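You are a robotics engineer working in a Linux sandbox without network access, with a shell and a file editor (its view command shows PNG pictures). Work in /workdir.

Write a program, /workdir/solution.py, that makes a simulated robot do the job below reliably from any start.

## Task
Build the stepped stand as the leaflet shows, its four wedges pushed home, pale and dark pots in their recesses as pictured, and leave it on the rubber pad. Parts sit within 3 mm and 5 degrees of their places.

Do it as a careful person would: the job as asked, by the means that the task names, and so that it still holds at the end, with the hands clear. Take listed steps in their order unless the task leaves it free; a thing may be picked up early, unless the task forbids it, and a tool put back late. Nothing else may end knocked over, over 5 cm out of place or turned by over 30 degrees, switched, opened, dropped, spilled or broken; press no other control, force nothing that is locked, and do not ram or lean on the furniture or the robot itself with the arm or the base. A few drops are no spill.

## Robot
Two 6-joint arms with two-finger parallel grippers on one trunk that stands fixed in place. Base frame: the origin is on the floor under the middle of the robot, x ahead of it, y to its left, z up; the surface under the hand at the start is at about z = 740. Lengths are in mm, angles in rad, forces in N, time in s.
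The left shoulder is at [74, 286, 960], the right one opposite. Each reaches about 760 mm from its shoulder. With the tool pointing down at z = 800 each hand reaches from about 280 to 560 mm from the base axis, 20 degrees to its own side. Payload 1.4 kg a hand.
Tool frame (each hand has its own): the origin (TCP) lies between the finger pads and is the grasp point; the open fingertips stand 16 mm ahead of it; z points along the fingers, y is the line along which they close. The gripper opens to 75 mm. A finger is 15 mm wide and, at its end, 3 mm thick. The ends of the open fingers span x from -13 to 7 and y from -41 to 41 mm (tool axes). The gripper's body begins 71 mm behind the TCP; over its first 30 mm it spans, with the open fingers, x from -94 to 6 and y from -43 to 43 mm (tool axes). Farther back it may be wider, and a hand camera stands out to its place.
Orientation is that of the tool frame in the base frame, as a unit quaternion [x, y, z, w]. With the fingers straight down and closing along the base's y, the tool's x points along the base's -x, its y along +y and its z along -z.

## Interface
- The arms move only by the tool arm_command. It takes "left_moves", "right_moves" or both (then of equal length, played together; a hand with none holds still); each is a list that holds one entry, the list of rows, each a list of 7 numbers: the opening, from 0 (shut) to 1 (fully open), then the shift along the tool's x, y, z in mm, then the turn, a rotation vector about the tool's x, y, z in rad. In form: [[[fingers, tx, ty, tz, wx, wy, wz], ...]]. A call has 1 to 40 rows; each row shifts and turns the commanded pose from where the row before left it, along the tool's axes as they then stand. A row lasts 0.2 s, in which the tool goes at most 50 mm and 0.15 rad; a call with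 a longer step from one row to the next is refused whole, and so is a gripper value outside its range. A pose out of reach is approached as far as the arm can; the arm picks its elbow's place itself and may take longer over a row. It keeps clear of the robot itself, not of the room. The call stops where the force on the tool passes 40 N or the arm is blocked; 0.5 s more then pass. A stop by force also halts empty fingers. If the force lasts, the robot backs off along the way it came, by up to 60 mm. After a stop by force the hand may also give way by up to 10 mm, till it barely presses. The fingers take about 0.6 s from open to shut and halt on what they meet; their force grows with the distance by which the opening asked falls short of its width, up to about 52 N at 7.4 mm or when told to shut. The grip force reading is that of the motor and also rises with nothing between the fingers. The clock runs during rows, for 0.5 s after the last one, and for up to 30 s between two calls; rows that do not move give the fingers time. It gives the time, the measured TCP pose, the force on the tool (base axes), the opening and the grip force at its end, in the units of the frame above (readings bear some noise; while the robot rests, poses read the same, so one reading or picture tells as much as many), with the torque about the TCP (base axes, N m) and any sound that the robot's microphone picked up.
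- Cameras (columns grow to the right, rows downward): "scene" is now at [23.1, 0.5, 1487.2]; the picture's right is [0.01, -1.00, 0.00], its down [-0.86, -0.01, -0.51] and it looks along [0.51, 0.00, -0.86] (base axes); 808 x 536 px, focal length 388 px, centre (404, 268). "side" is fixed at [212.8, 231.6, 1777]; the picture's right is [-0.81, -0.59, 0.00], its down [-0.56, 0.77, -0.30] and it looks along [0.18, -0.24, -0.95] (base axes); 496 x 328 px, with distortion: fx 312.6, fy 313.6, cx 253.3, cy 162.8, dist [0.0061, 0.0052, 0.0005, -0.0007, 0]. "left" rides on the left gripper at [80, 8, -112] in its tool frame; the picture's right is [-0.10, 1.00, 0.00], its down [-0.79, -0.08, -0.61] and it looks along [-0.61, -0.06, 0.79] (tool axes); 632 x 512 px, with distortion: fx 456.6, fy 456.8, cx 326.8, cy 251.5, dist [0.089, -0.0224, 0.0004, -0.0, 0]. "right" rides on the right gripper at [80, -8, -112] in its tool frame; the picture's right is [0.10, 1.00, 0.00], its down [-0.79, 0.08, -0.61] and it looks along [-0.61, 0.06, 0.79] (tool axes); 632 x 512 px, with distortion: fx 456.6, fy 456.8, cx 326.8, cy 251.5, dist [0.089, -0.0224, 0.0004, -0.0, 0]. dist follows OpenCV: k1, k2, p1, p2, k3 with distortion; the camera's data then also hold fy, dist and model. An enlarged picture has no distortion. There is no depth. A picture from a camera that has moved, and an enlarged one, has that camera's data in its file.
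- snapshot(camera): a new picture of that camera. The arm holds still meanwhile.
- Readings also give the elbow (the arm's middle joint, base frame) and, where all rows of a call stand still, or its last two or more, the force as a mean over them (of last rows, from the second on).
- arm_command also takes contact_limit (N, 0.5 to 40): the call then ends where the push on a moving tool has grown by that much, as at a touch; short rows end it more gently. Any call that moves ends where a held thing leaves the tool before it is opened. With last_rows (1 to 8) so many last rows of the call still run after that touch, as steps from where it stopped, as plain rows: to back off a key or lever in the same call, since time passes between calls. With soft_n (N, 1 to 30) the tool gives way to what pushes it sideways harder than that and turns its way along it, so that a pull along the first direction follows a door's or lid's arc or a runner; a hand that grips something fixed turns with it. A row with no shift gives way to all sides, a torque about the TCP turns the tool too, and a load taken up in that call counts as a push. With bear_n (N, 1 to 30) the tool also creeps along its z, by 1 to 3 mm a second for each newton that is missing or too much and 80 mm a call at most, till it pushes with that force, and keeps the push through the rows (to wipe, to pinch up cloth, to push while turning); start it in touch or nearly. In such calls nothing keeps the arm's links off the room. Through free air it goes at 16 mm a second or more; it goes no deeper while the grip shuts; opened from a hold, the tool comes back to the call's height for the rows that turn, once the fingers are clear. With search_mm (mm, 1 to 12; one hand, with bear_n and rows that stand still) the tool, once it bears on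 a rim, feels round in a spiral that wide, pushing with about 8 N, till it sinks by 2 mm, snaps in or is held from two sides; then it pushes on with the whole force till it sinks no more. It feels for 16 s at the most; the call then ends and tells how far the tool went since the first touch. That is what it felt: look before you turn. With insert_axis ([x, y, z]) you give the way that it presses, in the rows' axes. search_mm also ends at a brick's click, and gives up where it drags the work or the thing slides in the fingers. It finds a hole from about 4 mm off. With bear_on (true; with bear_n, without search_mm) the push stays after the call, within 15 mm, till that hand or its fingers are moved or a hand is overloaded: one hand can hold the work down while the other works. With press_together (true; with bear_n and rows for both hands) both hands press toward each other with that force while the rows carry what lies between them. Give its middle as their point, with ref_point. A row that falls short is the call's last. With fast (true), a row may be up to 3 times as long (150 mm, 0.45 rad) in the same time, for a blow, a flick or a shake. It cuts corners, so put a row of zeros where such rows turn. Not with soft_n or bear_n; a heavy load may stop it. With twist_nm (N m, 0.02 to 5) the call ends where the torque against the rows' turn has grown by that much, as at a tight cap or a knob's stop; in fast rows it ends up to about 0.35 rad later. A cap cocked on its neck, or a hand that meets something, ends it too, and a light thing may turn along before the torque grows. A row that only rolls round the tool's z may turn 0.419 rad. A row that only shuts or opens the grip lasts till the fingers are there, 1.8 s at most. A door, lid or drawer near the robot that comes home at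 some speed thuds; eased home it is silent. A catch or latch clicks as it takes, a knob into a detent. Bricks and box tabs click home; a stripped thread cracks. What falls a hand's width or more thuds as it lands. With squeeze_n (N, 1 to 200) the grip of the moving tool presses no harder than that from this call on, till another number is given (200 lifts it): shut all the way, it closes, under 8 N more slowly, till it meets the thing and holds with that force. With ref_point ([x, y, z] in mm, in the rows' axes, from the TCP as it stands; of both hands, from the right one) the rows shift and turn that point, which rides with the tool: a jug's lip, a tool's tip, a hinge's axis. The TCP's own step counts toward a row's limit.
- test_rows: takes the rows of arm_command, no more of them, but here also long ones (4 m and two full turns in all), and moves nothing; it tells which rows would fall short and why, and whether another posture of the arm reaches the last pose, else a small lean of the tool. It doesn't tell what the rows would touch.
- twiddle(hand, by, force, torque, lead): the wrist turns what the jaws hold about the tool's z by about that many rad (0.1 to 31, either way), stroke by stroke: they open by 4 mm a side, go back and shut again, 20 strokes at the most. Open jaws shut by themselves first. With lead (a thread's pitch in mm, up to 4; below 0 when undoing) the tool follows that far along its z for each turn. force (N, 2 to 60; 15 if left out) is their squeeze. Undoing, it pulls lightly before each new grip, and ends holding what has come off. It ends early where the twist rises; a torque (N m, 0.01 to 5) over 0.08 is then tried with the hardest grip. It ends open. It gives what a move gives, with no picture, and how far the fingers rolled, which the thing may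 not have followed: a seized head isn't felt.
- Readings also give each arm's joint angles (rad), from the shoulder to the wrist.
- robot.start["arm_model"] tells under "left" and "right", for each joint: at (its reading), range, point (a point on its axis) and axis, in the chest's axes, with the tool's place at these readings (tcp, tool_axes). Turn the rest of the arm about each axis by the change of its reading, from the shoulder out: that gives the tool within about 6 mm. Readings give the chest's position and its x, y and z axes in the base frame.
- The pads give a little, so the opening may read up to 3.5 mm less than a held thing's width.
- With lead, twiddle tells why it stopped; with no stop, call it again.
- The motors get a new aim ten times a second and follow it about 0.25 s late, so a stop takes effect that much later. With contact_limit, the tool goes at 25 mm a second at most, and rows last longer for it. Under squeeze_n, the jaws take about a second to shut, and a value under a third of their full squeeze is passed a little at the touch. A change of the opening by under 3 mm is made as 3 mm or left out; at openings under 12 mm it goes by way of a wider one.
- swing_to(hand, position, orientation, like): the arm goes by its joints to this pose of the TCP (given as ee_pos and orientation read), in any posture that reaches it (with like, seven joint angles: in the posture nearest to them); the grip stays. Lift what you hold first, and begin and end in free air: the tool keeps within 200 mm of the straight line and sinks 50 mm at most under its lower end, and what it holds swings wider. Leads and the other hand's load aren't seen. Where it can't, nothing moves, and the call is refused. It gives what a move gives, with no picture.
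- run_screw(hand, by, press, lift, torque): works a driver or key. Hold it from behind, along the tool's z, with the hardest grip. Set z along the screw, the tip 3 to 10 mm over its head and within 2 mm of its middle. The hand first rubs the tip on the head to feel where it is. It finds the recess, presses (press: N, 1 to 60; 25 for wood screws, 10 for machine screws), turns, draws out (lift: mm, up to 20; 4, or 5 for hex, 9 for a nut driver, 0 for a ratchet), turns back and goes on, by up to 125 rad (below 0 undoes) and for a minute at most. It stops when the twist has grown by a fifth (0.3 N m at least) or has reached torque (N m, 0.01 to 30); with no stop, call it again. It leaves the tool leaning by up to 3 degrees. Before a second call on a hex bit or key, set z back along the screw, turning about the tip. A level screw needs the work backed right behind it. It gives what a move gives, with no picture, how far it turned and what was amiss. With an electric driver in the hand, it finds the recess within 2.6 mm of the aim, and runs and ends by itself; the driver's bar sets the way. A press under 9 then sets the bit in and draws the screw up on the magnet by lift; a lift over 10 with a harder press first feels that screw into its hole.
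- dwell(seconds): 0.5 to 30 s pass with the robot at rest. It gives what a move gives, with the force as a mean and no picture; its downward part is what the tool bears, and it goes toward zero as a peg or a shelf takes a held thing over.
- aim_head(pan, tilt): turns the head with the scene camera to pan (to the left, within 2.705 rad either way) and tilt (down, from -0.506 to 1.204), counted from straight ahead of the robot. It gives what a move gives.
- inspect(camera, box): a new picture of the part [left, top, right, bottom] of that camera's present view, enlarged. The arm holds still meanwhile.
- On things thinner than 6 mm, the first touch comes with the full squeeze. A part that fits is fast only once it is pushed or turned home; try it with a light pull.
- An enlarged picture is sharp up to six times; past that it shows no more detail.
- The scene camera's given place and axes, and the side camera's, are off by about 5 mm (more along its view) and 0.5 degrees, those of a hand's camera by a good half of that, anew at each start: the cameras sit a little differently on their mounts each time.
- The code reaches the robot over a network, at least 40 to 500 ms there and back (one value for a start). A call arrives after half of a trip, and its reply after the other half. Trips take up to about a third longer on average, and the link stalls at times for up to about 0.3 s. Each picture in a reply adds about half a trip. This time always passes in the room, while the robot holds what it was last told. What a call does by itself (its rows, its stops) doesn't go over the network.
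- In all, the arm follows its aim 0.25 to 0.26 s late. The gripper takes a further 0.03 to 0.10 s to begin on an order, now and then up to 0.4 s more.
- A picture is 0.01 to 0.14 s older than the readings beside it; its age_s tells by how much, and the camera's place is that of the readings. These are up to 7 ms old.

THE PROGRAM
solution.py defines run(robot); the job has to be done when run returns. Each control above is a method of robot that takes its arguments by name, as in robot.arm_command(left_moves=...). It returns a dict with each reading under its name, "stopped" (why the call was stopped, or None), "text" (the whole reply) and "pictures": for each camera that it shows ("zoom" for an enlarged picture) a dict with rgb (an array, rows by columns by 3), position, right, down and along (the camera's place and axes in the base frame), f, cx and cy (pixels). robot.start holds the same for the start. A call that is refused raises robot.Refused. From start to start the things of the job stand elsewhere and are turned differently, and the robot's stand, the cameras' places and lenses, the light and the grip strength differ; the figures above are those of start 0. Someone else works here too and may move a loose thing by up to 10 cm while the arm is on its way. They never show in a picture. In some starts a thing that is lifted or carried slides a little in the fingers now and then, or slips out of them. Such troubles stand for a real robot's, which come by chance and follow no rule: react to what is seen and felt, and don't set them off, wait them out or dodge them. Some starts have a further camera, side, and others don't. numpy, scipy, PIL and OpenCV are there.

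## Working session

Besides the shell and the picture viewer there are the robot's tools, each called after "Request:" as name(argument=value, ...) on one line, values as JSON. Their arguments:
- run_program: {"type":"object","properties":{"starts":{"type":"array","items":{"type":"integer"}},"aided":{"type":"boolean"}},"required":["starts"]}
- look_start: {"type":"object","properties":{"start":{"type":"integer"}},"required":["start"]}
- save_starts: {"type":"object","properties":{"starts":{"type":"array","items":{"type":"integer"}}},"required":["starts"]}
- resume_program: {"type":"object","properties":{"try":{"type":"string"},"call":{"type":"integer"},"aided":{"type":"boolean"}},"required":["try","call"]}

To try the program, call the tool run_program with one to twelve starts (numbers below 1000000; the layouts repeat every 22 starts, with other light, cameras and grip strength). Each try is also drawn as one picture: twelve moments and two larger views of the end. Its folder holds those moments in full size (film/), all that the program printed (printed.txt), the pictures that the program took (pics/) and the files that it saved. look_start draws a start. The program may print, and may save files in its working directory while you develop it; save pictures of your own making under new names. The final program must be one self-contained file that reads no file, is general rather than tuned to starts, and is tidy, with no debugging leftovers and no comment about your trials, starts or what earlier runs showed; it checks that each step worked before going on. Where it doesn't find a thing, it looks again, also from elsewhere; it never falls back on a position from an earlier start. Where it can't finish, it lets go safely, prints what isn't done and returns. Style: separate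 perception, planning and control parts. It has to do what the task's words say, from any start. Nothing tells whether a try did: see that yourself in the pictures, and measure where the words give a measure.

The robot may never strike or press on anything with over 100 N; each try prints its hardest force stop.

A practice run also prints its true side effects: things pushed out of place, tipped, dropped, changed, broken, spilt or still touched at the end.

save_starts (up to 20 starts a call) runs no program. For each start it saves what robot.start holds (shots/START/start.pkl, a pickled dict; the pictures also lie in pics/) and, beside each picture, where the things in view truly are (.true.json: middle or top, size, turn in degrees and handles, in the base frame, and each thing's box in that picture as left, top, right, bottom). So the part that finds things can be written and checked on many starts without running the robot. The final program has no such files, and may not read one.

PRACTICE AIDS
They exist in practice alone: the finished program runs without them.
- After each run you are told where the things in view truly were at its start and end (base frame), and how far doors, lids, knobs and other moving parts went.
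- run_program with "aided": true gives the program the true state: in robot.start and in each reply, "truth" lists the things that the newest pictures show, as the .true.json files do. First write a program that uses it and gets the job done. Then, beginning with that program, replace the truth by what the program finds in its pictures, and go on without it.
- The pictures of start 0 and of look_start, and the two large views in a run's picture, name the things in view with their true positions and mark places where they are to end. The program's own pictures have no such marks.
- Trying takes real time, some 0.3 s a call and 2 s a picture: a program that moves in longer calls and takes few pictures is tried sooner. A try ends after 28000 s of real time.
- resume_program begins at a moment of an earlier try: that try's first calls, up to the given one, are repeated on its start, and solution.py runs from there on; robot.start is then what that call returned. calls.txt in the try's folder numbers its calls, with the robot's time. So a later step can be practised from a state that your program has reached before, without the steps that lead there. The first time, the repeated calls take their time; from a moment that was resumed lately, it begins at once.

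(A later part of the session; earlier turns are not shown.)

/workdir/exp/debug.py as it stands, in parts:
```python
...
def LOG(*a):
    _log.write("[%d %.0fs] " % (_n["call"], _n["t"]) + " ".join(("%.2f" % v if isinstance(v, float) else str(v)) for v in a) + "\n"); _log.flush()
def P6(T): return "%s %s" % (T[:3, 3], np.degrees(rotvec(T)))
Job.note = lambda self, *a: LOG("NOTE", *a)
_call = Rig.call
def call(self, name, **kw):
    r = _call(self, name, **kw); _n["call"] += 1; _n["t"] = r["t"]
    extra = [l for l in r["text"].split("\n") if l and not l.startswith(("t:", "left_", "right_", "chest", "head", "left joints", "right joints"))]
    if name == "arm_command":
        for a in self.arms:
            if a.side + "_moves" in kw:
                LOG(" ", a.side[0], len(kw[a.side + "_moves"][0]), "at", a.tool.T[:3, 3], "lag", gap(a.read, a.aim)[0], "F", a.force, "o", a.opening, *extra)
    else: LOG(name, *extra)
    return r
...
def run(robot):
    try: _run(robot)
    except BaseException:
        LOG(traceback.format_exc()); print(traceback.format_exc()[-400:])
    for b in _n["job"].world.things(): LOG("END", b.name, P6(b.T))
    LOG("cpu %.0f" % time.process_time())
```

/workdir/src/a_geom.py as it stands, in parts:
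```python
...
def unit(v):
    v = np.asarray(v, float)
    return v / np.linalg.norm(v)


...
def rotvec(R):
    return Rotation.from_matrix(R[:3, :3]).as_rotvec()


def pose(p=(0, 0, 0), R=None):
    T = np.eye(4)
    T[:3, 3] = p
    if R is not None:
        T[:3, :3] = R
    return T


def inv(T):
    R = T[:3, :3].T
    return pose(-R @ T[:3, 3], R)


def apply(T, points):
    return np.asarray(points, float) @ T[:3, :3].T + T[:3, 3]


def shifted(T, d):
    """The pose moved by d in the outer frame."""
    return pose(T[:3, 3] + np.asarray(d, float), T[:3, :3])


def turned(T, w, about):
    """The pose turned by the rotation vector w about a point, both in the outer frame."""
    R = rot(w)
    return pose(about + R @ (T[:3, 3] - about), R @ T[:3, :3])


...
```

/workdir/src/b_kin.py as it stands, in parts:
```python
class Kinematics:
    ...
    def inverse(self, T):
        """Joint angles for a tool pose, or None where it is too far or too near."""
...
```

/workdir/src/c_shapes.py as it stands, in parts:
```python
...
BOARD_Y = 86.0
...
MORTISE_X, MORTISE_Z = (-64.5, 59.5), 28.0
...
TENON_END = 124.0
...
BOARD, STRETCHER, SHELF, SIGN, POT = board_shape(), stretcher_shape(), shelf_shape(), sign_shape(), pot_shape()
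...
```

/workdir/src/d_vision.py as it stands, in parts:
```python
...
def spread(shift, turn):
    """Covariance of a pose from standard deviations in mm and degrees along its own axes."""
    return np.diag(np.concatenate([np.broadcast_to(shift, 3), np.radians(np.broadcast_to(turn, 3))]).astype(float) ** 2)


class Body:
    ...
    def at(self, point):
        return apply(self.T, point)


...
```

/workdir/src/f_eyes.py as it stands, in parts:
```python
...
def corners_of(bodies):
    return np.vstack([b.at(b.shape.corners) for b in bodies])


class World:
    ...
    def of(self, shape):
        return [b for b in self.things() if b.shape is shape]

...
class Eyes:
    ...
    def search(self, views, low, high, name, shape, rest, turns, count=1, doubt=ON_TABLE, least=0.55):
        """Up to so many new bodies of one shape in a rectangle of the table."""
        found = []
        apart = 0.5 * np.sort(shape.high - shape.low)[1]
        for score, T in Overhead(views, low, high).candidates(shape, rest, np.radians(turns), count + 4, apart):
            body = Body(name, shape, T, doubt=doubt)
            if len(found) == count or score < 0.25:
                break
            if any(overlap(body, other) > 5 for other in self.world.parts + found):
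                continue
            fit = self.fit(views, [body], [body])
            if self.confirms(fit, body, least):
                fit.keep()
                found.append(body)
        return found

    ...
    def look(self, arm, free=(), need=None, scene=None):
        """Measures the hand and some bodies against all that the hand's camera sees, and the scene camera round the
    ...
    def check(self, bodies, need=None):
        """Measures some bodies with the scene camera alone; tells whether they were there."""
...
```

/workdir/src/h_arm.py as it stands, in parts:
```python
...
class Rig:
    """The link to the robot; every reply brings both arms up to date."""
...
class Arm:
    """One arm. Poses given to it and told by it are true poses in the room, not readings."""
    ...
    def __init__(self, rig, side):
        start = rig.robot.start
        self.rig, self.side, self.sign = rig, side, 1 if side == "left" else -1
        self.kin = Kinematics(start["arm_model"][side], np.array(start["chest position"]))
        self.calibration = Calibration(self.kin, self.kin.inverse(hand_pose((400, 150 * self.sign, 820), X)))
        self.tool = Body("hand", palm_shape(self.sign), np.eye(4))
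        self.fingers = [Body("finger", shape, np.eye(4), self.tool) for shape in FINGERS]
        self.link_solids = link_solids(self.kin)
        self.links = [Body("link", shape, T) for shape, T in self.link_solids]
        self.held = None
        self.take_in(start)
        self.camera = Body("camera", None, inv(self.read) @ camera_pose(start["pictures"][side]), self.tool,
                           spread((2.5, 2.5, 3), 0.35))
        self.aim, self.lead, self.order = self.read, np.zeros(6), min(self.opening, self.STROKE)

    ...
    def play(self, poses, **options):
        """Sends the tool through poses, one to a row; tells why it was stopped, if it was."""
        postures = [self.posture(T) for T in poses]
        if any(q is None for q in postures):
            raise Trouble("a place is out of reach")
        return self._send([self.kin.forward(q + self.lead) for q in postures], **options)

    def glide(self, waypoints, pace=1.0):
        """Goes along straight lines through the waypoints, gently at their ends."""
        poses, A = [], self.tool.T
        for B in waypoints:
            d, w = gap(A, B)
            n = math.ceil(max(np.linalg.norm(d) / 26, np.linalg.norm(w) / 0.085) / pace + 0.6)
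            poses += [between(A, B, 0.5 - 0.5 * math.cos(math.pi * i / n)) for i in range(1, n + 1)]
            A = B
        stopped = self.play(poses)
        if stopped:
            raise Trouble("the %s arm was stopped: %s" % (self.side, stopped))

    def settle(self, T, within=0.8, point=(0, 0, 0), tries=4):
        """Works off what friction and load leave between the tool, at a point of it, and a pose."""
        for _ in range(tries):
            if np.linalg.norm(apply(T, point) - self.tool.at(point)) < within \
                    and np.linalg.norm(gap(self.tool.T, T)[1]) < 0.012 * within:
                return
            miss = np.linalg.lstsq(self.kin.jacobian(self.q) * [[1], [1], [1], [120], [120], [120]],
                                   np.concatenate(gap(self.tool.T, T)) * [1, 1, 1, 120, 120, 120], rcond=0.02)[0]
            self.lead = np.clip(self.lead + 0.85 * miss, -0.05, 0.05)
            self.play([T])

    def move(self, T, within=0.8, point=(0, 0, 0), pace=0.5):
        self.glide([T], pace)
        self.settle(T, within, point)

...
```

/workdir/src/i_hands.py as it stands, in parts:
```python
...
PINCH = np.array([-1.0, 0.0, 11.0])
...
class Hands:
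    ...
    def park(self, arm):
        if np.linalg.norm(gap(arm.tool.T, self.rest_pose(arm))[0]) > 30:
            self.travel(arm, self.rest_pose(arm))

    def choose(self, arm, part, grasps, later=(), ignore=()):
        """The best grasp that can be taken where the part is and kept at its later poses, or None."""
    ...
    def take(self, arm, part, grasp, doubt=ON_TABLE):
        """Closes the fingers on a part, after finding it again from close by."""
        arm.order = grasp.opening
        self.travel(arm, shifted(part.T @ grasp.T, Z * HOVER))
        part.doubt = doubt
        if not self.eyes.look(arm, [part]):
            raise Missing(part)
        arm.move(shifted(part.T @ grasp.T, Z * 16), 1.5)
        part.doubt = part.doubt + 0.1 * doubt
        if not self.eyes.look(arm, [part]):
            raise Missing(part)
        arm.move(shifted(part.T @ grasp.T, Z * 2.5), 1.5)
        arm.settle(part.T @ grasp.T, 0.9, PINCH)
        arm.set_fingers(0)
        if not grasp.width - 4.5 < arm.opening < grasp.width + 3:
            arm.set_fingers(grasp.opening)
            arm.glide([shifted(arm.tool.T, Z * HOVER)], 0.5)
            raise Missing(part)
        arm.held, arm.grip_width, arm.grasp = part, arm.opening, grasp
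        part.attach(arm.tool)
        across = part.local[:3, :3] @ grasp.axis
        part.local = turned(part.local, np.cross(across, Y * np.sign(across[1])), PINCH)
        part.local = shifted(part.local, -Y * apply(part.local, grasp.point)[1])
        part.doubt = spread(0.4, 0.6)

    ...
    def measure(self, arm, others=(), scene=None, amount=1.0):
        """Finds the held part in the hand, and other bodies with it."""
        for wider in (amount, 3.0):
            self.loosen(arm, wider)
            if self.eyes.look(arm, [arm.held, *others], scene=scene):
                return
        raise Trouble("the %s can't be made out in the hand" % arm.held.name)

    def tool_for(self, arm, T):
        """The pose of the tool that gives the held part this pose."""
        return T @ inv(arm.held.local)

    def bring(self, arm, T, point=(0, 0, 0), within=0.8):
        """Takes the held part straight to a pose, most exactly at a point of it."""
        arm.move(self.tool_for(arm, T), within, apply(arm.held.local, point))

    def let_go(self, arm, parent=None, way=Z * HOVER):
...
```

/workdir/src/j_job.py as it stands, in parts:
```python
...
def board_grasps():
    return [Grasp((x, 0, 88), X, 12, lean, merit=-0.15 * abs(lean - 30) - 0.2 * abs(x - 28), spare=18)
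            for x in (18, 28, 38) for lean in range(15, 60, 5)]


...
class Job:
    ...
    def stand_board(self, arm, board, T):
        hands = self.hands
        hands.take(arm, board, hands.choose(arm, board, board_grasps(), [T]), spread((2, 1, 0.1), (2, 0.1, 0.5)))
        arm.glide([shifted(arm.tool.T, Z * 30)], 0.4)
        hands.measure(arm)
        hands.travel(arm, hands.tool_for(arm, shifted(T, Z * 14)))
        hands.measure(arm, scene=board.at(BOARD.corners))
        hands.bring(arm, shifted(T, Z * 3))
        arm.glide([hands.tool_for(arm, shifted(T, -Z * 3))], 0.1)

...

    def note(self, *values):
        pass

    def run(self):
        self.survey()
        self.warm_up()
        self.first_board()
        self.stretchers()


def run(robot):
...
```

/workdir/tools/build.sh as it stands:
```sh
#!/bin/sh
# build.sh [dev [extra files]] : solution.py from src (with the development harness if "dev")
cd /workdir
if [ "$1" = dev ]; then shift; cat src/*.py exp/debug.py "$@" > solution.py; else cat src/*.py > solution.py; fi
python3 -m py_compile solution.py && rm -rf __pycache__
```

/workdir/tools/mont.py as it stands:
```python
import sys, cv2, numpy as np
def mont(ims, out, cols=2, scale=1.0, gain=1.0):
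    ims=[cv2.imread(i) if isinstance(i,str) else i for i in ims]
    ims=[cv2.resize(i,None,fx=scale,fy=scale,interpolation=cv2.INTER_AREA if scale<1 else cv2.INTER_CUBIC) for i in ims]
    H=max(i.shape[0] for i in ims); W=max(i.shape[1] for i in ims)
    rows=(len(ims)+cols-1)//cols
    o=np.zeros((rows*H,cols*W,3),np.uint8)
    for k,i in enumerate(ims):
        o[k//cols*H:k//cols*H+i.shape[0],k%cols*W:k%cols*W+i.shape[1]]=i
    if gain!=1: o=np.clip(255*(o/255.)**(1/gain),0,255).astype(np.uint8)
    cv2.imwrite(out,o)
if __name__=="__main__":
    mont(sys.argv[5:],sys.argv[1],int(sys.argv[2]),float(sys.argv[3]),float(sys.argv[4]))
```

```bash
cd /workdir && cut -c1-220 runs/014_start6/log.txt | head -50; ls runs/014_start6 runs/014_start6/pics | head -60 | tr '\n' ' '
```

```text
[0 0s] > run
[0 0s] > survey
[1 4s]   l 19 at [ 299.1  397.9 1015.3] lag [ 1.1  1.6 -0.3] F [-0.9 -0.7 -0.3] o 75.10
[2 7s]   r 8 at [ 298.7 -359.7 1014.7] lag [ 1.3 -0.3  0.3] F [-1.1  1.1 -0.8] o 75.10
[3 8s] aim_head
[4 8s]   fit 1 0.0s 154/0.94 | pad 154/0.94 d[ 0.5 -0.3 -0. ] [0.  0.  0.2]
[5 11s]   l 11 at [ 401.   332.4 1049.8] lag [-1.1 -0.9  0.2] F [0.7 0.9 2.1] o 75.10
[6 12s]   l 1 at [ 401.   332.2 1049.8] lag [-1.  -1.2  0.2] F [0.4 0.5 0.5] o 75.10
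[8 14s]   l 1 at [ 401.   332.2 1049.8] lag [-1.  -1.2  0.2] F [0.  1.3 0.5] o 41.10
[10 15s]   l 1 at [ 400.9  332.5 1049.1] lag [-1.  -1.5  0.9] F [ 0.3  0.5 -0.2] o 14.10
[11 15s]   fit 2 0.0s 232/0.93 | camera 0/0.00 d[ 1.5 -4.1 -8.4] [ 0.5 -0.2  0.2]
[11 15s]   fit 3 0.0s 231/0.87 | camera 0/0.00 d[-0.5  0.5 -0. ] [ 0.3  0.2 -0.2]
[11 15s]   fit 4 0.0s 212/0.85 | camera 0/0.00 d[-0.8  0.1 -0. ] [ 0.1  0.3 -0.2]
[12 18s]   l 11 at [301.2 397.3 999.9] lag [-0.9  2.   0.1] F [-2.8 -0.7 -2. ] o 14.10
[13 21s]   r 11 at [ 400.  -294.4 1050.8] lag [ 0.1  1.2 -0.8] F [ 0.8 -1.   0.8] o 75.10
[14 22s]   r 1 at [ 399.9 -294.4 1050.7] lag [ 0.1  1.2 -0.7] F [-0.9  0.   0.4] o 75.10
[16 23s]   r 1 at [ 399.9 -294.5 1050.7] lag [ 0.1  1.3 -0.7] F [0.4 0.1 0.6] o 41.10
[18 24s]   r 1 at [ 399.8 -294.6 1050.2] lag [ 0.2  1.5 -0.2] F [ 0.4 -0.4  0.2] o 14.10
[19 24s]   fit 5 0.0s 234/0.92 | camera 0/0.00 d[-4.9  1.5 -2.9] [-0.  -0.1 -0.3]
[19 24s]   fit 6 0.0s 231/0.86 | camera 0/0.00 d[ 0.   0.4 -0. ] [ 0.2 -0.   0.1]
[19 24s]   fit 7 0.0s 212/0.81 | camera 0/0.00 d[0.2 0.1 0. ] [ 0.1 -0.   0.1]
[20 28s]   r 11 at [ 290.1 -339.2 1014.5] lag [-0.  -1.7  0.5] F [ 1.5 -0.3  1.7] o 14.10
[21 29s] aim_head
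[28 29s]   fit 8 0.1s 154/0.93 53/0.90 154/0.91 | head 0/0.00 d[-6.9  1.1 -1.4] [ 0.1  0.5 -0.2]
[28 29s]   fit 9 0.1s 154/0.93 53/0.90 154/0.91 | head 0/0.00 d[-0.6  0.4 -0. ] [ 0.  0. -0.]
[28 29s]   fit 10 0.1s 287/0.61 299/0.70 10/0.66 | board 771/0.65 d[ 0.6 -1.3 -0. ] [-0.   0.   0.1]
[28 29s]   fit 11 0.1s 83/0.90 0/0.00 101/0.90 | shelf 685/0.89 d[-0.6 -0.5 -0. ] [ 0.  -0.  -0.1]
[28 29s]   fit 12 0.1s 89/0.93 0/0.00 95/0.75 | shelf 438/0.86 d[-1.  -0.6  0. ] [ 0.  -0.  -0.6]
[28 29s]   fit 13 0.1s 89/0.92 0/0.00 123/0.81 | shelf 505/0.86 d[ 0.3 -0.7  0. ] [ 0.  -0.  -0.8]
[28 29s]   fit 14 0.1s 96/0.92 0/0.00 0/0.00 | stretcher 469/0.86 d[ 0.6 -1.  -0. ] [-0.  -0.  -0.3]
[28 29s]   fit 15 0.1s 98/0.92 0/0.00 0/0.00 | stretcher 523/0.86 d[ 0.8 -0.2 -0. ] [-0.  -0.  -0.8]
[28 29s]   fit 16 0.1s 84/0.60 0/0.00 0/0.00 | sign 218/0.62 d[ 0.5 -0.8 -0. ] [ 0.  -0.   0.2]
[28 29s]   fit 17 0.1s 43/0.82 171/0.89 0/0.00 | pot 350/0.85 d[ 0.6 -0.7 -0. ] [ 0.  -0.  -0.8]
[28 29s]   fit 18 0.1s 37/0.92 202/0.90 0/0.00 | pot 239/0.90 d[ 0.1  0.3 -0. ] [ 0.  -0.  -2.3]
[28 29s]   fit 19 0.1s 37/0.89 194/0.87 0/0.00 | pot 231/0.87 d[0.7 0.2 0. ] [-0.   0.  -1.9]
[28 29s]   fit 20 0.1s 44/0.90 0/0.00 0/0.00 | pot 229/0.83 d[ 0.7 -0.4 -0. ] [-0.  -0.  -1.6]
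[28 29s]   fit 21 0.1s 65/0.94 198/0.88 0/0.00 | pot 357/0.89 d[ 0.6  0.3 -0. ] [-0.   0.   1.6]
[28 29s]   fit 22 0.1s 63/0.73 0/0.00 0/0.00 | pot 378/0.74 d[ 0.1 -1.3  0. ] [ 0.  -0.  -1.2]
[28 29s]   fit 23 2.2s 1262/0.82 1116/0.84 483/0.85 | head 0/0.00 d[-0.2 -1.  -0.2] [-0.1  0.  -0. ]; board 762/0.68 d[ 0.2 -0.2 -0. ] [-0.  0.  0.]; shelf 685/0.89 d[-0.  0. -0.] [ 0. -0.  0.]; shelf 438/0.87 d[0.  0.1 
[28 29s]   fit 24 2.1s 1260/0.82 1116/0.84 483/0.85 | head 0/0.00 d[-0.  -0.2 -0. ] [-0.  0. -0.]; board 762/0.68 d[ 0. -0. -0.] [-0.  0. -0.]; shelf 685/0.89 d[-0. -0. -0.] [ 0. -0.  0.]; shelf 438/0.87 d[0. 0. 0.] [ 0.
[28 29s]   fit 25 0.1s 127/0.81 0/0.00 0/0.00 | leaflet 238/0.81 d[0.5 2.5 0. ] [ 0.  -0.  -0.4]
[28 29s] Traceback (most recent call last):
  File "solution.py", line 1463, in run
    try: _run(robot)
         ~~~~^^^^^^^
  File "solution.py", line 1400, in run
    Job(robot).run()
    ~~~~~~~~~~~~~~^^
  File "solution.py", line 1450, in g
    r = f(self, *a, **k)
runs/014_start6: calls.txt f001_0.jpg f002_0.jpg f003_0.jpg f004_0.jpg f005_0.jpg f006_0.jpg f007_0.jpg film film.png log.txt pics printed.txt solution.py  runs/014_start6/pics: 000_left.json 000_left.png 000_right.json 000_right.png 000_scene.json 000_scene.png 000_side.json 000_side.png 005_scene.json 005_scene.png 008_left.json 008_left.png 011_left.json 011_left.png 013_left.json 013_left.png 018_right.json 018_right.png 020_right.json 020_right.png 022_right.json 022_right.png 026_scene.json 026_scene.png 027_zoom.json 027_zoom.png 028_zoom.json 028_zoom.png 029_zoom.json 029_zoom.png 030_zoom.json 030_zoom.png 031_zoom.json 031_zoom.png 032_zoom.json 032_zoom.png 
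```

```bash
cd /workdir && python3 - <<'EOF'
p='/workdir/src/f_eyes.py'; s=open(p).read()
s=s.replace("apart = 0.5 * np.sort(shape.high - shape.low)[1]","apart = max(15, 0.6 * np.ptp(apply(rest, shape.corners), axis=0)[:2].min())")
open(p,'w').write(s)
p='/workdir/src/h_arm.py'; s=open(p).read()
s=s.replace("spread((2.5, 2.5, 3), 0.35)","spread((3, 3, 5), 0.35)")
open(p,'w').write(s)
p='/workdir/exp/debug.py'; s=open(p).read()
s=s.replace("print(traceback.format_exc()[-400:])","print(traceback.format_exc().strip().split('\\n')[-1][-200:])")
s=s.replace("LOG(traceback.format_exc())","LOG('\\n'.join(l for l in traceback.format_exc().split('\\n') if l.strip(' ~^') and ' in g' not in l and 'f(self, *a' not in l))")
open(p,'w').write(s)
EOF
tools/build.sh dev
```

```text
(no output)
```

Request:
run_program(starts=[6])

```text
start 6: the program ran to its end; ended at 167 s after 125 calls; force stops 0; side effects: stand side is still touched; picture: runs/015_start6/film.png
truly, at the start (base frame, mm): rubber pad top [365.0, 0.0, 744.0], turned -90.0 degrees; stepped side board middle [349.0, -179.0, 847.0], turned 0.0 degrees; stepped side board middle [349.0, -231.0, 847.0], turned 0.0 degrees; tenoned stretcher middle [522.0, 248.0, 746.0], turned -87.0 degrees; tenoned stretcher middle [577.0, 299.0, 746.0], turned -91.0 degrees; wedge middle [520.0, -259.0, 765.0], turned 0.0 degrees; wedge middle [520.0, -293.0, 765.0], turned 0.0 degrees; wedge middle [520.0, -327.0, 765.0], turned 0.0 degrees; wedge middle [520.0, -361.0, 765.0], turned 0.0 degrees; step shelf middle [246.0, 261.0, 745.0], turned -91.0 degrees; pale little pot middle [549.0, -188.0, 768.0], turned -72.0 degrees; dark little pot middle [262.0, -300.0, 768.0], turned 67.0 degrees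; step shelf middle [353.0, 260.0, 745.0], turned -91.0 degrees; dark little pot middle [613.0, -289.0, 768.0], turned 17.0 degrees; pale little pot middle [358.0, -325.0, 768.0], turned -67.0 degrees; step shelf middle [442.0, 291.0, 745.0], turned -96.0 degrees
truly, at the end (base frame, mm): rubber pad top [365.0, 0.0, 744.0], turned -90.0 degrees; stepped side board middle [357.0, -104.0, 847.0], turned 0.0 degrees; stepped side board middle [349.0, -231.0, 847.0], turned 0.0 degrees; tenoned stretcher middle [415.0, -18.0, 764.0], turned -89.0 degrees; tenoned stretcher middle [292.0, -18.0, 764.0], turned -90.0 degrees; wedge middle [520.0, -259.0, 765.0], turned 0.0 degrees; wedge middle [520.0, -293.0, 765.0], turned 0.0 degrees; wedge middle [520.0, -327.0, 765.0], turned 0.0 degrees; wedge middle [520.0, -361.0, 765.0], turned 0.0 degrees; step shelf middle [246.0, 261.0, 745.0], turned -91.0 degrees; pale little pot middle [549.0, -188.0, 768.0], turned -72.0 degrees; dark little pot middle [262.0, -300.0, 768.0], turned 67.0 degrees; step shelf middle [353.0, 260.0, 745.0], turned -91.0 degrees; dark little pot middle [613.0, -289.0, 768.0], turned 17.0 degrees; pale little pot middle [358.0, -325.0, 768.0], turned -67.0 degrees; step shelf middle [442.0, 291.0, 745.0], turned -96.0 degrees
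```

```bash
cd /workdir && sed -n '/> warm_up/,$p' runs/015_start6/log.txt | cut -c1-200 | head -120
```

```text
[28 29s] > warm_up
[28 29s] > route 
[28 29s]   route [[346.0, 228.0, 874.0]] 0.0s
[29 48s]   l 9 at [346.5 230.4 874.6] lag [-0.5 -1.1 -0.7] F [-2.4  1.6 -0.7] o 14.10
[30 48s]   fit 28 0.3s 1022/0.79 | hand 0/0.00 d[-1.4  8.  -2.9] [-0.6 -1.8 -5.3]
[30 48s] > route 
[30 48s]   route [[386.0, 208.0, 854.0]] 0.0s
[31 53s]   l 21 at [385.  206.8 854.1] lag [ 0.3  0.  -0.1] F [-0.2 -0.1 -1. ] o 14.10
[32 53s]   fit 29 0.2s 670/0.76 | hand 0/0.00 d[ 2.3 -0.7 -1.3] [ 1.  -0.3 -0.5]
[32 53s] > route 
[32 53s]   route [[300.0, 400.0, 1000.0]] 0.0s
[33 58s]   l 20 at [300.5 400.5 999.3] lag [-0.4 -0.5  0.4] F [-0.3  0.2 -0.4] o 14.10
[33 58s] > route 
[33 58s]   route [[367.0, -122.0, 994.0]] 0.0s
[34 61s]   r 10 at [ 367.  -123.7  993.8] lag [0.7 0.6 0.2] F [-0.6 -0.5 -1.3] o 14.10
[35 61s]   fit 30 0.3s 834/0.78 | hand 0/0.00 d[ 0.1 11.2 -3.8] [-0.4 -1.4  6.8]
[35 61s] > route 
[35 61s]   route [[367.0, -72.0, 944.0]] 0.0s
[36 63s]   r 4 at [365.9 -71.6 943.7] lag [ 0.9 -0.4  0.3] F [1.  0.5 0.3] o 14.10
[37 63s]   fit 31 0.2s 573/0.81 | hand 0/0.00 d[-0.4 -0.4  2.1] [ 0.   0.2 -0.2]
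[37 63s] > first_board
[37 63s] > stand_board right board 
[37 63s] > choose right board  
[37 63s]   chose (array([28.,  0., 88.]), 'lean 35', 'merit -0.8') 0.0s
[37 63s] > take right board  
[37 63s] > route 
[37 63s]   route [[372.0, -171.0, 894.0]] 0.0s
[38 65s]   r 5 at [ 371.1 -168.8  893.4] lag [ 0.7 -0.6  0.9] F [1.1 1.2 0.3] o 30.00
[39 65s]   fit 32 0.3s 607/0.75 | hand 0/0.00 d[-0.9  0.1  0.3] [-0.   0.1  0.2]; board 66/0.57 d[0.3 0.5 0. ] [ 0.4 -0.   0. ]
[40 67s]   r 3 at [ 372.8 -170.6  866.9] lag [-0.1 -0.1 -2. ] F [-0.5  0.3 -0.1] o 30.00
[41 68s]   r 1 at [ 372.9 -171.8  864.1] lag [-0.1  0.7 -0.7] F [0.  0.5 0.4] o 30.00
[42 68s]   fit 33 0.3s 605/0.72 | hand 0/0.00 d[-0.7  0.  -0.3] [-0.1 -0.1  0. ]; board 127/0.65 d[-0.  -0.3 -0. ] [-0.1  0.   0. ]
[43 69s]   r 2 at [ 373.3 -172.1  851.1] lag [-0.6  0.8 -1.3] F [ 0.3 -0.1  0.2] o 30.00
[44 70s]   r 1 at [ 373.6 -172.5  846.3] lag [-0.9  0.9 -0.9] F [ 0.4 -0.6  0.4] o 30.00
[45 71s]   r 1 at [ 371.  -169.6  846. ] lag [0.5 0.6 1.6] F [-0.7  0.3 -1. ] o 30.00
[46 72s]   r 1 at [ 371.6 -169.5  847. ] lag [0.9 0.5 3.1] F [-0.3  0.1 -1. ] o 30.00
[47 73s]   r 1 at [ 373.2 -171.   849.3] lag [ 0.7 -0.5  2.6] F [ 2.   0.7 -0.1] o 30.00
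[48 74s]   r 1 at [ 373.9 -172.1  850. ] lag [0.2 0.6 1.9] F [ 1.2  0.1 -0.2] o 11.50
[49 75s]   r 4 at [ 369.2 -174.5  876.3] lag [5.6 1.7 6.5] F [-2.  -0.4 -2.3] o 11.50
[50 75s]   fit 34 0.3s 694/0.75 | hand 0/0.00 d[0.5 0.3 0.1] [-0.1  0.1 -0. ]; board 107/0.62 d[-1.3  0.2  0.3] [0.3 0.3 0.1]
[50 75s] > route 
[50 75s]   route [[387.0, -126.0, 882.0], [380.0, -96.0, 863.0]] 0.1s
[51 78s]   r 7 at [ 377.4 -101.3  861.7] lag [3.8 4.1 2.9] F [ 1.2  0.7 -2.2] o 11.50
[53 78s]   fit 35 0.5s 673/0.77 760/0.81 | hand 0/0.00 d[0.4 0.4 0.2] [ 0.1  0.1 -0.2]; board 258/0.69 d[ 0.5 -0.2 -0.1] [-0.2 -0.2 -0. ]
[54 80s]   r 2 at [376.1 -99.7 851.3] lag [4.1 3.8 2.2] F [-0.8 -1.  -0.4] o 11.50
[55 81s]   r 1 at [378.3 -96.  849.7] lag [4.7 3.6 4.5] F [-0.9 -2.7 -1.9] o 11.50
[56 82s]   r 1 at [378.9 -95.5 850.7] lag [5.  3.5 5.4] F [ 0.7  0.7 -2. ] o 11.50
[57 83s]   r 1 at [379.4 -95.3 851.3] lag [4.9 3.2 5.9] F [ 0.7 -0.6 -1.4] o 11.50
[58 84s]   r 3 at [381.  -93.6 849.8] lag [2.9 2.2 1.4] F [0.8 0.3 1.5] o 11.50
[58 84s] > stretchers
[58 84s] > stretcher stretcher 
[58 84s] > choose left stretcher  
[58 84s]   chose (array([ 0. ,  0. , -4.5]), 'lean 30', 'merit -0.0') 0.0s
[58 84s] > take left stretcher 
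[58 84s] > route 
[58 84s] > route  
[58 84s]   route [[522.0, 263.0, 803.0]] 0.0s
[58 84s]   route [[522.0, 263.0, 803.0]] 1.7s
[59 90s]   l 19 at [523.  267.3 804.7] lag [-0.3 -2.2 -1.8] F [-3.7 -0.5  0.1] o 45.90
[60 90s]   fit 36 0.2s 771/0.75 | hand 0/0.00 d[-1.2  0.2 -0.7] [ 0.4 -0.2 -0.3]; stretcher 141/0.78 d[ 0.  -0.7  0. ] [-0.   0.   0.1]
[61 92s]   l 4 at [523.4 264.2 776.7] lag [-0.9 -1.6 -2.9] F [-4.1 -0.4  0.6] o 45.90
[62 93s]   l 1 at [523.7 262.5 775. ] lag [-2.  -1.3 -3.5] F [ 0.1 -0.3 -0.3] o 45.90
[63 94s]   l 1 at [522.2 261.2 772.7] lag [-1.6 -0.8 -2.2] F [-1.3  1.4 -0.7] o 45.90
[64 95s]   l 1 at [522.1 261.9 773.5] lag [-1.2 -0.4 -2. ] F [ 3.  -0.9 -0.8] o 45.90
[65 95s]   fit 37 0.2s 688/0.76 | hand 0/0.00 d[ 1.1 -0.5  0.4] [ 0.1 -0.2  0.1]; stretcher 156/0.85 d[0.1 0.2 0. ] [-0.  0. -0.]
[66 96s]   l 2 at [522.3 263.9 761. ] lag [-1.2  0.1 -2.9] F [-0.3 -0.1  0.4] o 45.90
[67 97s]   l 1 at [522.9 263.2 757.1] lag [-1.7 -1.1 -4.2] F [-0.6  0.8  2.9] o 45.90
[68 98s]   l 1 at [523.3 263.1 757.6] lag [-2.4 -1.8 -4.1] F [1.1 1.4 0.7] o 45.90
[69 99s]   l 1 at [522.5 263.1 757.2] lag [-1.6 -1.8 -3.6] F [0.5 0.9 0. ] o 31.10
[70 100s]   l 4 at [518.9 262.3 772.8] lag [ 2.2 -0.7  5. ] F [-3.6  0.2  0.3] o 31.10
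[71 100s]   fit 38 0.2s 639/0.76 | hand 0/0.00 d[-0.6  0.2 -0.6] [ 0.1 -0.  -0.2]; stretcher 153/0.87 d[ 0.1  1.2 -0.2] [-0.  -0.  -0.1]
[71 100s] > route 
[71 100s] > route  
[71 100s]   route [[417.0, 63.0, 780.0]] 0.0s
[71 100s]   route [[417.0, 63.0, 780.0]] 0.3s
[72 104s]   l 12 at [413.8  65.5 774.4] lag [ 2.2 -2.9  3.2] F [ 1.4 -0.3 -0.5] o 31.10
[74 104s]   fit 39 0.5s 427/0.76 941/0.84 | hand 0/0.00 d[ 0.9  2.1 -0. ] [-0.1  0.2  0.1]; stretcher 379/0.87 d[-0.1 -0.3 -0.3] [0.  0.2 0. ]; board 223/0.69 d[-0.  -0.4  0.3] [-0.2 -0.1  0. ]
[75 106s]   l 3 at [415.4  49.2 778.2] lag [ 0.3 -2.6 -0.3] F [-1.6  0.8 -0.7] o 31.10
[76 107s]   l 1 at [416.9  47.1 778. ] lag [ 0.3 -2.4  1.1] F [-1.1  1.1  0.1] o 31.10
[77 108s]   l 1 at [416.7  47.3 778.4] lag [ 0.5 -2.8  2.2] F [-0.6 -0.2 -0.6] o 31.10
[78 109s]   l 1 at [415.7  47.6 778.6] lag [ 1.7 -3.4  3.2] F [ 0.  -0.4 -0.9] o 31.10
[79 110s]   l 1 at [417.3  46.6 780.1] lag [ 1.2 -3.1  2.8] F [-1.1  0.8 -0.2] o 31.10
[81 110s]   fit 40 0.4s 413/0.79 907/0.83 | hand 0/0.00 d[0.5 0.4 0.3] [0.  0.  0.1]; stretcher 351/0.85 d[ 0. -0. -0.] [-0. -0.  0.]; board 225/0.76 d[0.3 0.5 0.3] [-0.  -0.1  0.1]
[82 112s]   l 1 at [417.4  46.  780.2] lag [ 1.1 -3.4  2.7] F [-0.5 -0.4 -1.1] o 31.10
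[83 115s]   l 12 at [416.3  28.2 779.9] lag [ 2.  -3.8  1.5] F [-0.9  0.6 -0.9] o 31.10
[83 115s] NOTE entered [58.6 -7.7 28.9] [-0.9  0.6 -0.9]
[84 118s]   l 10 at [415.9  -3.3 781.8] lag [ 2.8 -5.   1.2] F [-0.4  1.1  0.2] o 31.10
[84 118s] NOTE home [ 58.4 -39.   30.8] [-0.4  1.1  0.2]
[85 119s]   l 6 at [415.2  -3.7 778.2] lag [ 2.5 -5.5  0.4] F [-0.5  0.3  1.5] o 31.10
[87 119s]   fit 41 0.5s 337/0.73 786/0.81 | hand 0/0.00 d[1.8 1.8 0.2] [-0.3  0.1 -0. ]; stretcher 260/0.81 d[0.  0.1 0.1] [-0.  -0.1  0. ]; board 243/0.72 d[-0.3 -0.2 -0.5] [-0.   0.1 -0.1]
[87 119s] NOTE lowered [ 60.  -37.6  30.9] [-0.5  0.3  1.5]
[87 119s] > let_go left
[88 121s]   l 1 at [416.9  -2.1 777.2] lag [ 1.8 -3.1  3.1] F [ 0.7  0.5 -1.6] o 31.10
[89 122s]   l 1 at [417.1  -2.4 777.5] lag [ 1.4 -2.9  2.9] F [ 0.1 -0.5 -0.3] o 45.90
[90 124s]   l 5 at [417.2  -3.9 822.4] lag [ 0.4 -2.2  3.8] F [-0.9  1.4 -0.6] o 45.90
[90 124s] > stretcher stretcher 
[90 124s] > choose left stretcher  
[90 124s]   chose (array([ 0. ,  0. , -4.5]), 'lean 31', 'merit -9.0') 0.1s
[90 124s] > take left stretcher 
[90 124s] > route 
[90 124s] > route  
[90 124s]   route [[577.0, 315.0, 805.0]] 0.0s
[90 124s]   route [[577.0, 315.0, 805.0]] 1.2s
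[91 129s]   l 15 at [579.2 311.7 809.6] lag [-1.3  0.9 -2.3] F [-1.4 -1.  -0.4] o 45.90
[92 129s]   fit 42 0.2s 444/0.81 | hand 0/0.00 d[ 0.3 -1.5  0.7] [ 0.3 -0.4 -0.2]; stretcher 136/0.90 d[-0.6  0.8  0. ] [-0.   0.   0.1]
[93 131s]   l 4 at [579.3 315.1 781.7] lag [-1.2 -0.4 -3.5] F [-1.3 -0.4  0.5] o 45.90
[94 132s]   l 1 at [575.1 314.9 775.1] lag [ 0.5  0.4 -1.4] F [-4.4 -0.8  0.3] o 45.90
[95 132s]   l 1 at [575.9 315.7 775.9] lag [ 0.8  0.2 -1.1] F [-0.7 -0.6  0.4] o 45.90
[96 132s]   fit 43 0.1s 406/0.81 | hand 0/0.00 d[ 0.4 -0.4  0.1] [ 0.2 -0.  -0. ]; stretcher 158/0.91 d[ 0.3 -0.1  0. ] [-0. -0. -0.]
[97 134s]   l 2 at [578.9 316.3 766.1] lag [-1.9 -0.6 -4.8] F [1.8 0.8 0.1] o 45.90
[98 135s]   l 1 at [576.2 316.  760.6] lag [-1.1 -0.9 -1.9] F [0.1 0.3 0.5] o 45.90
[99 136s]   l 1 at [575.9 316.2 760.7] lag [-0.3 -0.4 -0.1] F [-1.2  0.1 -0.3] o 45.90
[100 136s]   l 1 at [576.1 315.7 762. ] lag [ 0.2 -1.5  0.6] F [-0.2  0.2 -0.6] o 45.90
[101 137s]   l 1 at [576.8 315.5 761. ] lag [ 0.  -0.4 -2.2] F [-1.3 -0.7  1.3] o 45.90
[102 138s]   l 1 at [577.4 315.9 761.9] lag [-0.5 -2.8 -3.2] F [-6.  -1.8  0.6] o 31.10
[103 140s]   l 4 at [574.7 315.8 777.8] lag [ 2.9 -0.4  7.5] F [-0.4  0.7 -0.8] o 31.10
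[104 140s]   fit 44 0.2s 413/0.78 | hand 0/0.00 d[-0.1  0.2 -0.7] [0.2 0.1 0.1]; stretcher 156/0.85 d[-0.1  0.3  0.3] [ 0.   1.7 -0. ]
[104 140s] > route 
[104 140s]   route [[371.0, 176.0, 805.0], [293.0, 62.0, 782.0]] 0.1s
[105 145s]   l 21 at [293.8  63.9 782. ] lag [ 0.6 -2.2 -0.5] F [ 1.2  0.5 -0.8] o 31.10
```

View /workdir/runs/015_start6/film.png

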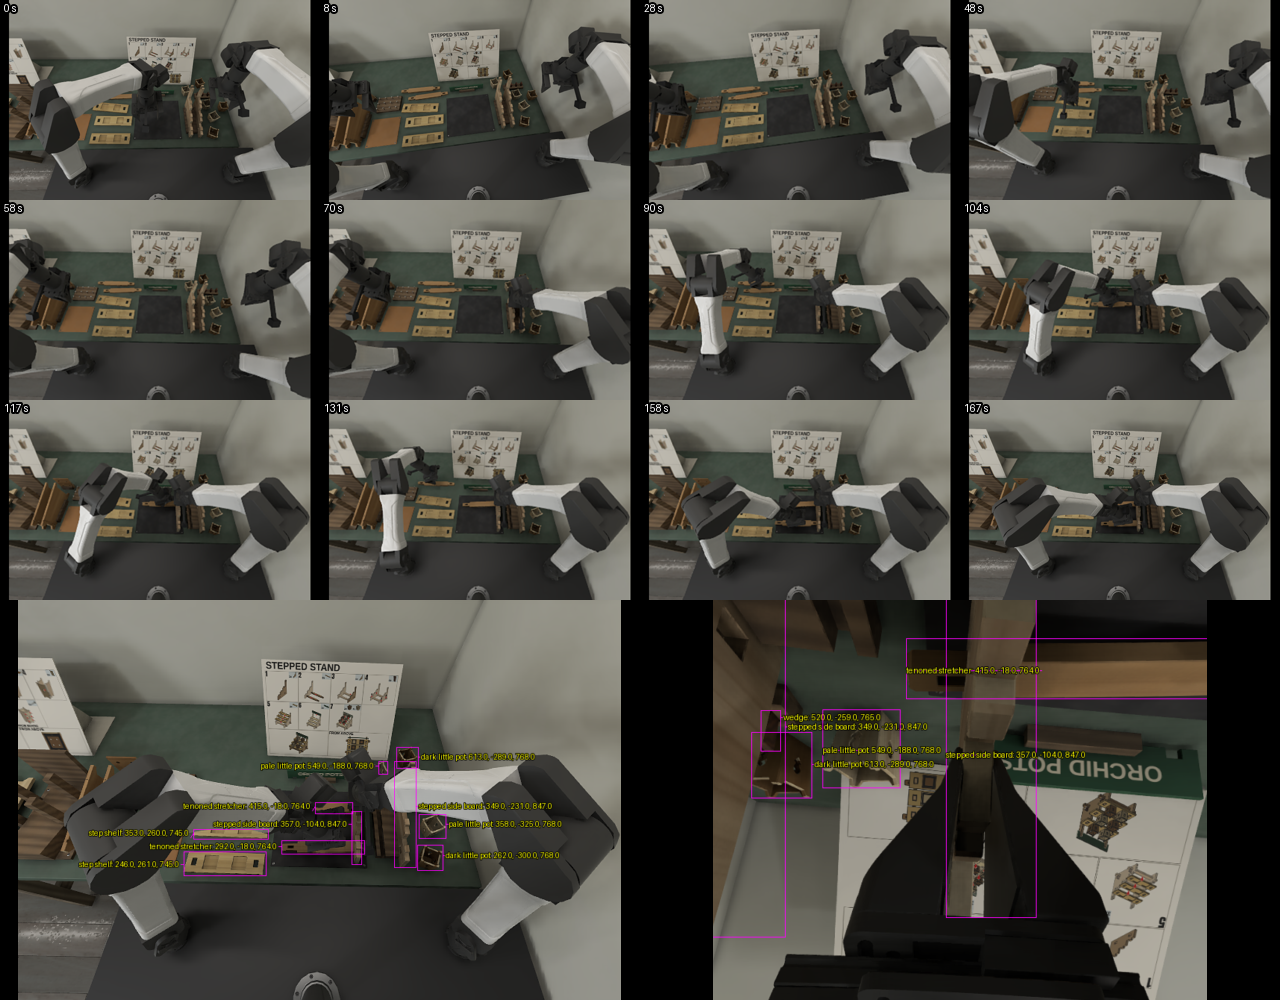

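```bash
cd /workdir && R=runs/015_start6; python3 tools/mont.py pics/a.png 2 0.9 1 $R/f032_0.jpg $R/f035_0.jpg $R/f040_0.jpg $R/f040_1.jpg; sed -n '/\[105 /,$p' $R/log.txt | cut -c1-200 | grep -v "^.* l [0-9]* at" | head -50
```

```text
[107 145s]   fit 45 0.5s 373/0.71 862/0.79 | hand 0/0.00 d[ 0.2 -0.3 -0.8] [-0.5 -0.1  0.2]; stretcher 371/0.89 d[-0.1 -0.2 -0.4] [-0.   2.1 -0. ]; board 198/0.73 d[-0.7  0.2  1.5] [ 0.   0.  -0.1]
[112 149s]   fit 46 0.4s 320/0.74 803/0.79 | hand 0/0.00 d[ 0.2 -0.1 -0.3] [-0.2 -0.2  0.1]; stretcher 312/0.89 d[ 0.  -0.2 -0. ] [ 0.3  0.2 -0. ]; board 180/0.74 d[-0.3  0.1  0.4] [ 0.  0. -0.]
[118 158s] NOTE entered [-64.4  -4.6  26.7] [ 0.   0.7 -0.8]
[119 160s] NOTE home [-64.4 -37.7  29.7] [-0.6  0.9 -0.1]
[122 162s]   fit 47 0.5s 232/0.79 712/0.79 | hand 0/0.00 d[-0.2 -0.2  0.1] [-0.3 -0.2  0.1]; stretcher 191/0.87 d[-0.   0.8  0. ] [0.1 0.1 0. ]; board 172/0.73 d[ 0.1 -0.1  0.3] [-0.  -0.1  0.1]
[122 162s] NOTE lowered [-64.9 -37.7  30.8] [-2.2  1.5  1.2]
[122 162s] > let_go left
[125 166s] END pad [366.5   8.1 744. ] [0.  0.  0.2]
[125 166s] END table [366.5   8.1 744. ] [0.  0.  0.2]
[125 166s] END leaflet [630.5 -12.5 740. ] [ 0.   0.  -1.5]
[125 166s] END rack [ 352.4 -196.8  740. ] [-0.   0.   0.2]
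[125 166s] END sign holder [541.9   8.9 740. ] [-0.  -0.   0.2]
[125 166s] END board [ 351.7 -222.8  745. ] [-0.1  0.   0.1]
[125 166s] END board [358.  -95.5 746.3] [-0.4 -0.3  0.2]
[125 166s] END shelf [441.9 300.2 740. ] [ 0.  -0.  -6.1]
[125 166s] END shelf [246.6 268.7 740. ] [ 0.  -0.  -0.6]
[125 166s] END shelf [352.9 268.5 740. ] [ 0.  -0.  -0.9]
[125 166s] END stretcher [292.8  -9.5 766.3] [-5.  -0.5  0.2]
[125 166s] END stretcher [417.1  -8.6 766.1] [-4.5 -0.3  0.8]
[125 166s] END sign [541.9   8.9 745. ] [ 0.  -0.   0.2]
[125 166s] END pot [ 446.2 -294.   740. ] [0.  0.  9.2]
[125 166s] END pot [ 264.2 -291.7  740. ] [  0.   -0.  -22.2]
[125 166s] END pot [ 360.5 -317.   740. ] [-0.   0.  23.1]
[125 166s] END pot [ 615.6 -280.   740. ] [-0.  -0.  18.4]
[125 166s] END pot [ 429.6 -392.2  740. ] [-0.   0.   1.7]
[125 166s] END pot [ 551.  -179.1  740. ] [ 0.  -0.  18.8]
[125 166s] cpu 27
```

View /workdir/pics/a.png

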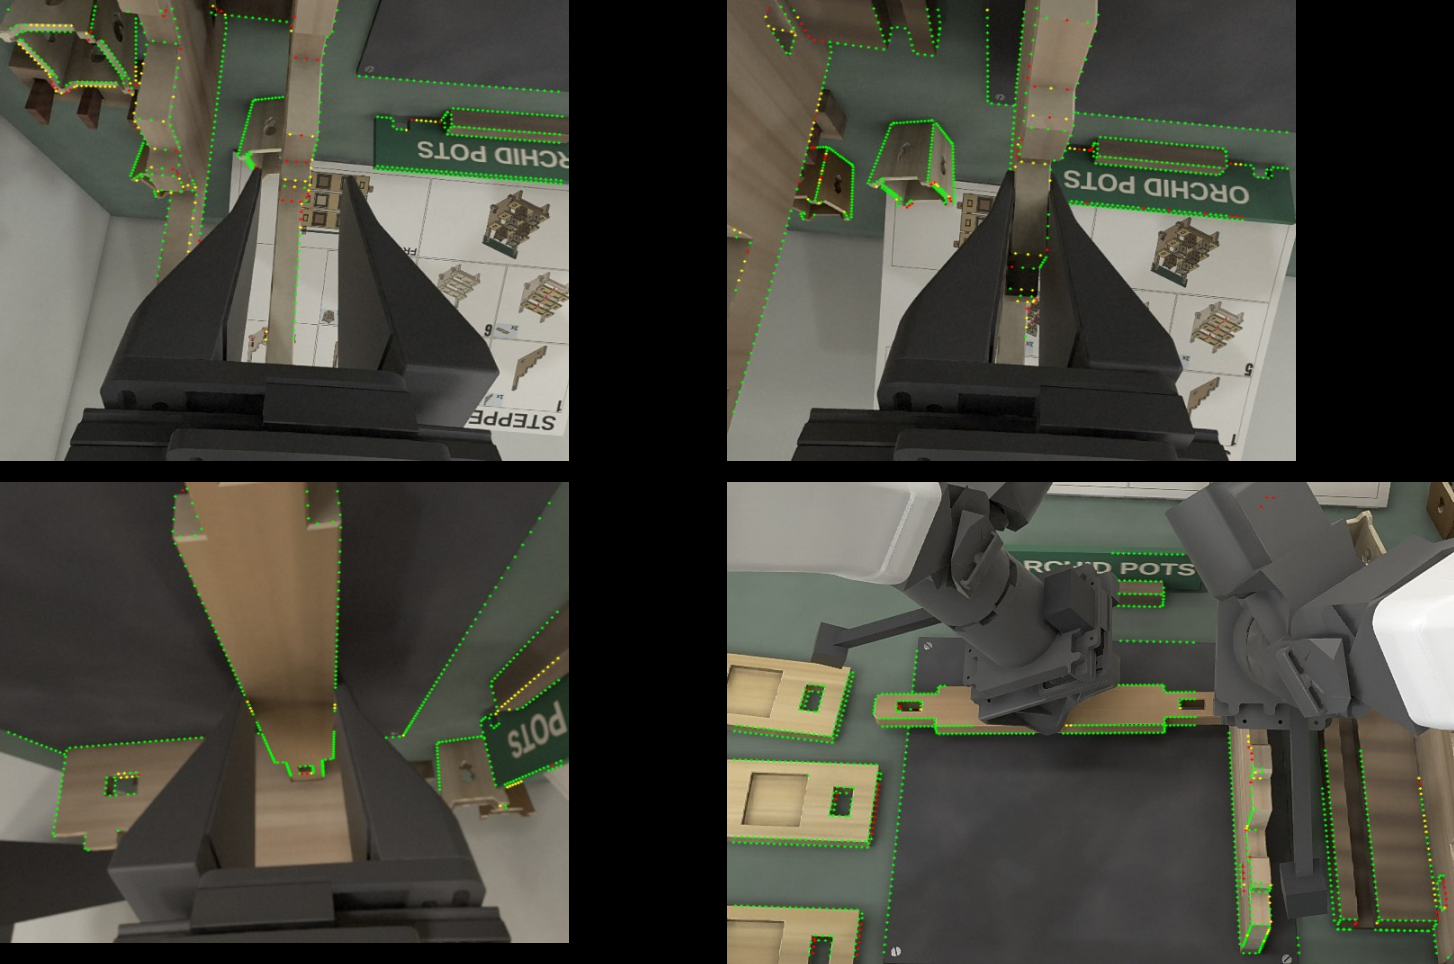

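```bash
cd /workdir && python3 - <<'EOF'
p='/workdir/src/i_hands.py'; s=open(p).read()
s=s.replace("arm.settle(part.T @ grasp.T, 0.9, PINCH)","arm.move(part.T @ grasp.T, 0.9, PINCH)")
open(p,'w').write(s)
p='/workdir/src/h_arm.py'; s=open(p).read()
s=s.replace("stopped = self.play(poses)\n","stopped = self.play(poses + [A] * 2)\n").replace("            self.play([T])\n","            self.play([T] * 3)\n")
open(p,'w').write(s)
p='/workdir/src/j_job.py'; s=open(p).read()
s=s.replace("shifted(T, -Z * 3))], 0.1)","shifted(T, -Z * 7))], 0.1)")
s=s.replace('''    def note(self''','''    def second_board(self):
        hands, left, right = self.hands, self.left, self.right
        first, second = self.boards
        stretchers = sorted(self.world.of(STRETCHER), key=lambda b: b.T[0, 3])
        upright = spread((1, 1, 0.2), (1.5, 0.1, 0.5))
        hands.let_go(right)
        hands.park(left)
        self.stand_board(right, second, self.stand.T @ pose(Y * (TENON_END + 15)))
        hands.let_go(right)
        hands.take(right, first, hands.choose(right, first, board_grasps()), upright)
        hands.take(left, second, hands.choose(left, second, board_grasps(), [self.stand.T @ pose(Y * BOARD_Y)]), upright)
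        for part in stretchers:
            part.doubt = spread(1, (1, 0.5, 1))
        self.eyes.check(stretchers)
        start = first.T
        for tilt in (4, 7, 10):
            T = turned(start, start[:3, 0] * math.radians(tilt), apply(start, -6 * Y))
            right.glide([hands.tool_for(right, shifted(T, -4 * Z))], 0.15)
            for part in stretchers:
                part.doubt = spread((1, 2, 3), (2, 0.5, 0.7))
            hands.measure(right, stretchers, corners_of(stretchers))
            self.note("tilt", np.degrees(rotvec(first.T)), first.T[:3, 3], *[p.at(Y * TENON_END) for p in stretchers],
                      *[np.degrees(rotvec(inv(first.T) @ p.T)) for p in stretchers])

        def place(depth, up=0.0):
            a, b = (p.at(Y * TENON_END) for p in stretchers)
            along = unit(b - a)
            out = unit(np.cross(Z, along))
            R = np.array([along, out, np.cross(along, out)]).T
            return pose((a + b) / 2 + Z * up, R) @ pose((-np.mean(MORTISE_X), 6 - depth, -MORTISE_Z))

        middle = (np.mean(MORTISE_X), 0, MORTISE_Z)
        for depth, amount in ((-5, 1.0), (-3, 0.3)):
            for part in stretchers:
                part.doubt = part.doubt + spread(0.5, 0.2)
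            hands.measure(left, stretchers, corners_of(stretchers), amount)
            hands.bring(left, place(depth, 2.5), middle)
        self.note("aligned", *[apply(inv(second.T), p.at(Y * TENON_END)) for p in stretchers])
        left.play([hands.tool_for(left, place(d, up)) for d, up in
                   ((-1, 3), (1, 3), (3, 3), (4, 2), (5, 1), (6, 0), (6, -1), (7, -2), (7, -3), (8, -4), (8, -5), (9, -3), (11, -1), (13, 0), (15, 0), (15, 0))])
        self.note("entered", *[apply(inv(second.T), p.at(Y * TENON_END)) for p in stretchers])
        left.glide([hands.tool_for(left, place(26))], 0.15)
        end = place(44)
        right.glide([hands.tool_for(right, shifted(start, -4 * Z))], 0.15)
        left.glide([hands.tool_for(left, start @ pose((0, 2 * BOARD_Y - 7, 0.5)))], 0.15)
        self.note("home", apply(inv(first.T), second.T[:3, 3]))
        hands.let_go(left)
        hands.let_go(right)
        frame = list(self.boards) + stretchers
        for part, T in zip(stretchers, MORTISE_X):
            part.T = start @ pose((T, BOARD_Y, MORTISE_Z - 1))
        for part in frame:
            part.doubt = spread((1.5, 2, 0.7), 1.0)
        self.eyes.look(right, frame)
        hands.park(left)
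        hands.park(right)
        self.eyes.check(frame)
        for part in frame[1:]:
            self.note(part.name, P6(inv(first.T) @ part.T))

    def note(self''').replace("        self.stretchers()\n","        self.stretchers()\n        self.second_board()\n")
open(p,'w').write(s)
p='/workdir/exp/debug.py'; s=open(p).read()
s=s.replace('''                LOG(" ", a.side[0]''','''                _moves.append(dict(side=a.side, q=a.q, held=a.held and a.held.name, aims=_aims.get(a.side), n=_n["call"], F=a.force))
                LOG(" ", a.side[0]''')
s=s.replace("_call = Rig.call\n","""_moves, _aims = [], {}
_send = Arm._send
def send(self, aims, **k):
    _aims[self.side] = [self.kin.inverse(T) for T in aims]
    return _send(self, aims, **k)
Arm._send = send
_call = Rig.call
""").replace('    LOG("cpu','    pickle.dump(_moves, open("moves.pkl", "wb"))\n    LOG("cpu')
open(p,'w').write(s)
EOF
tools/build.sh dev
```

```text
(no output)
```

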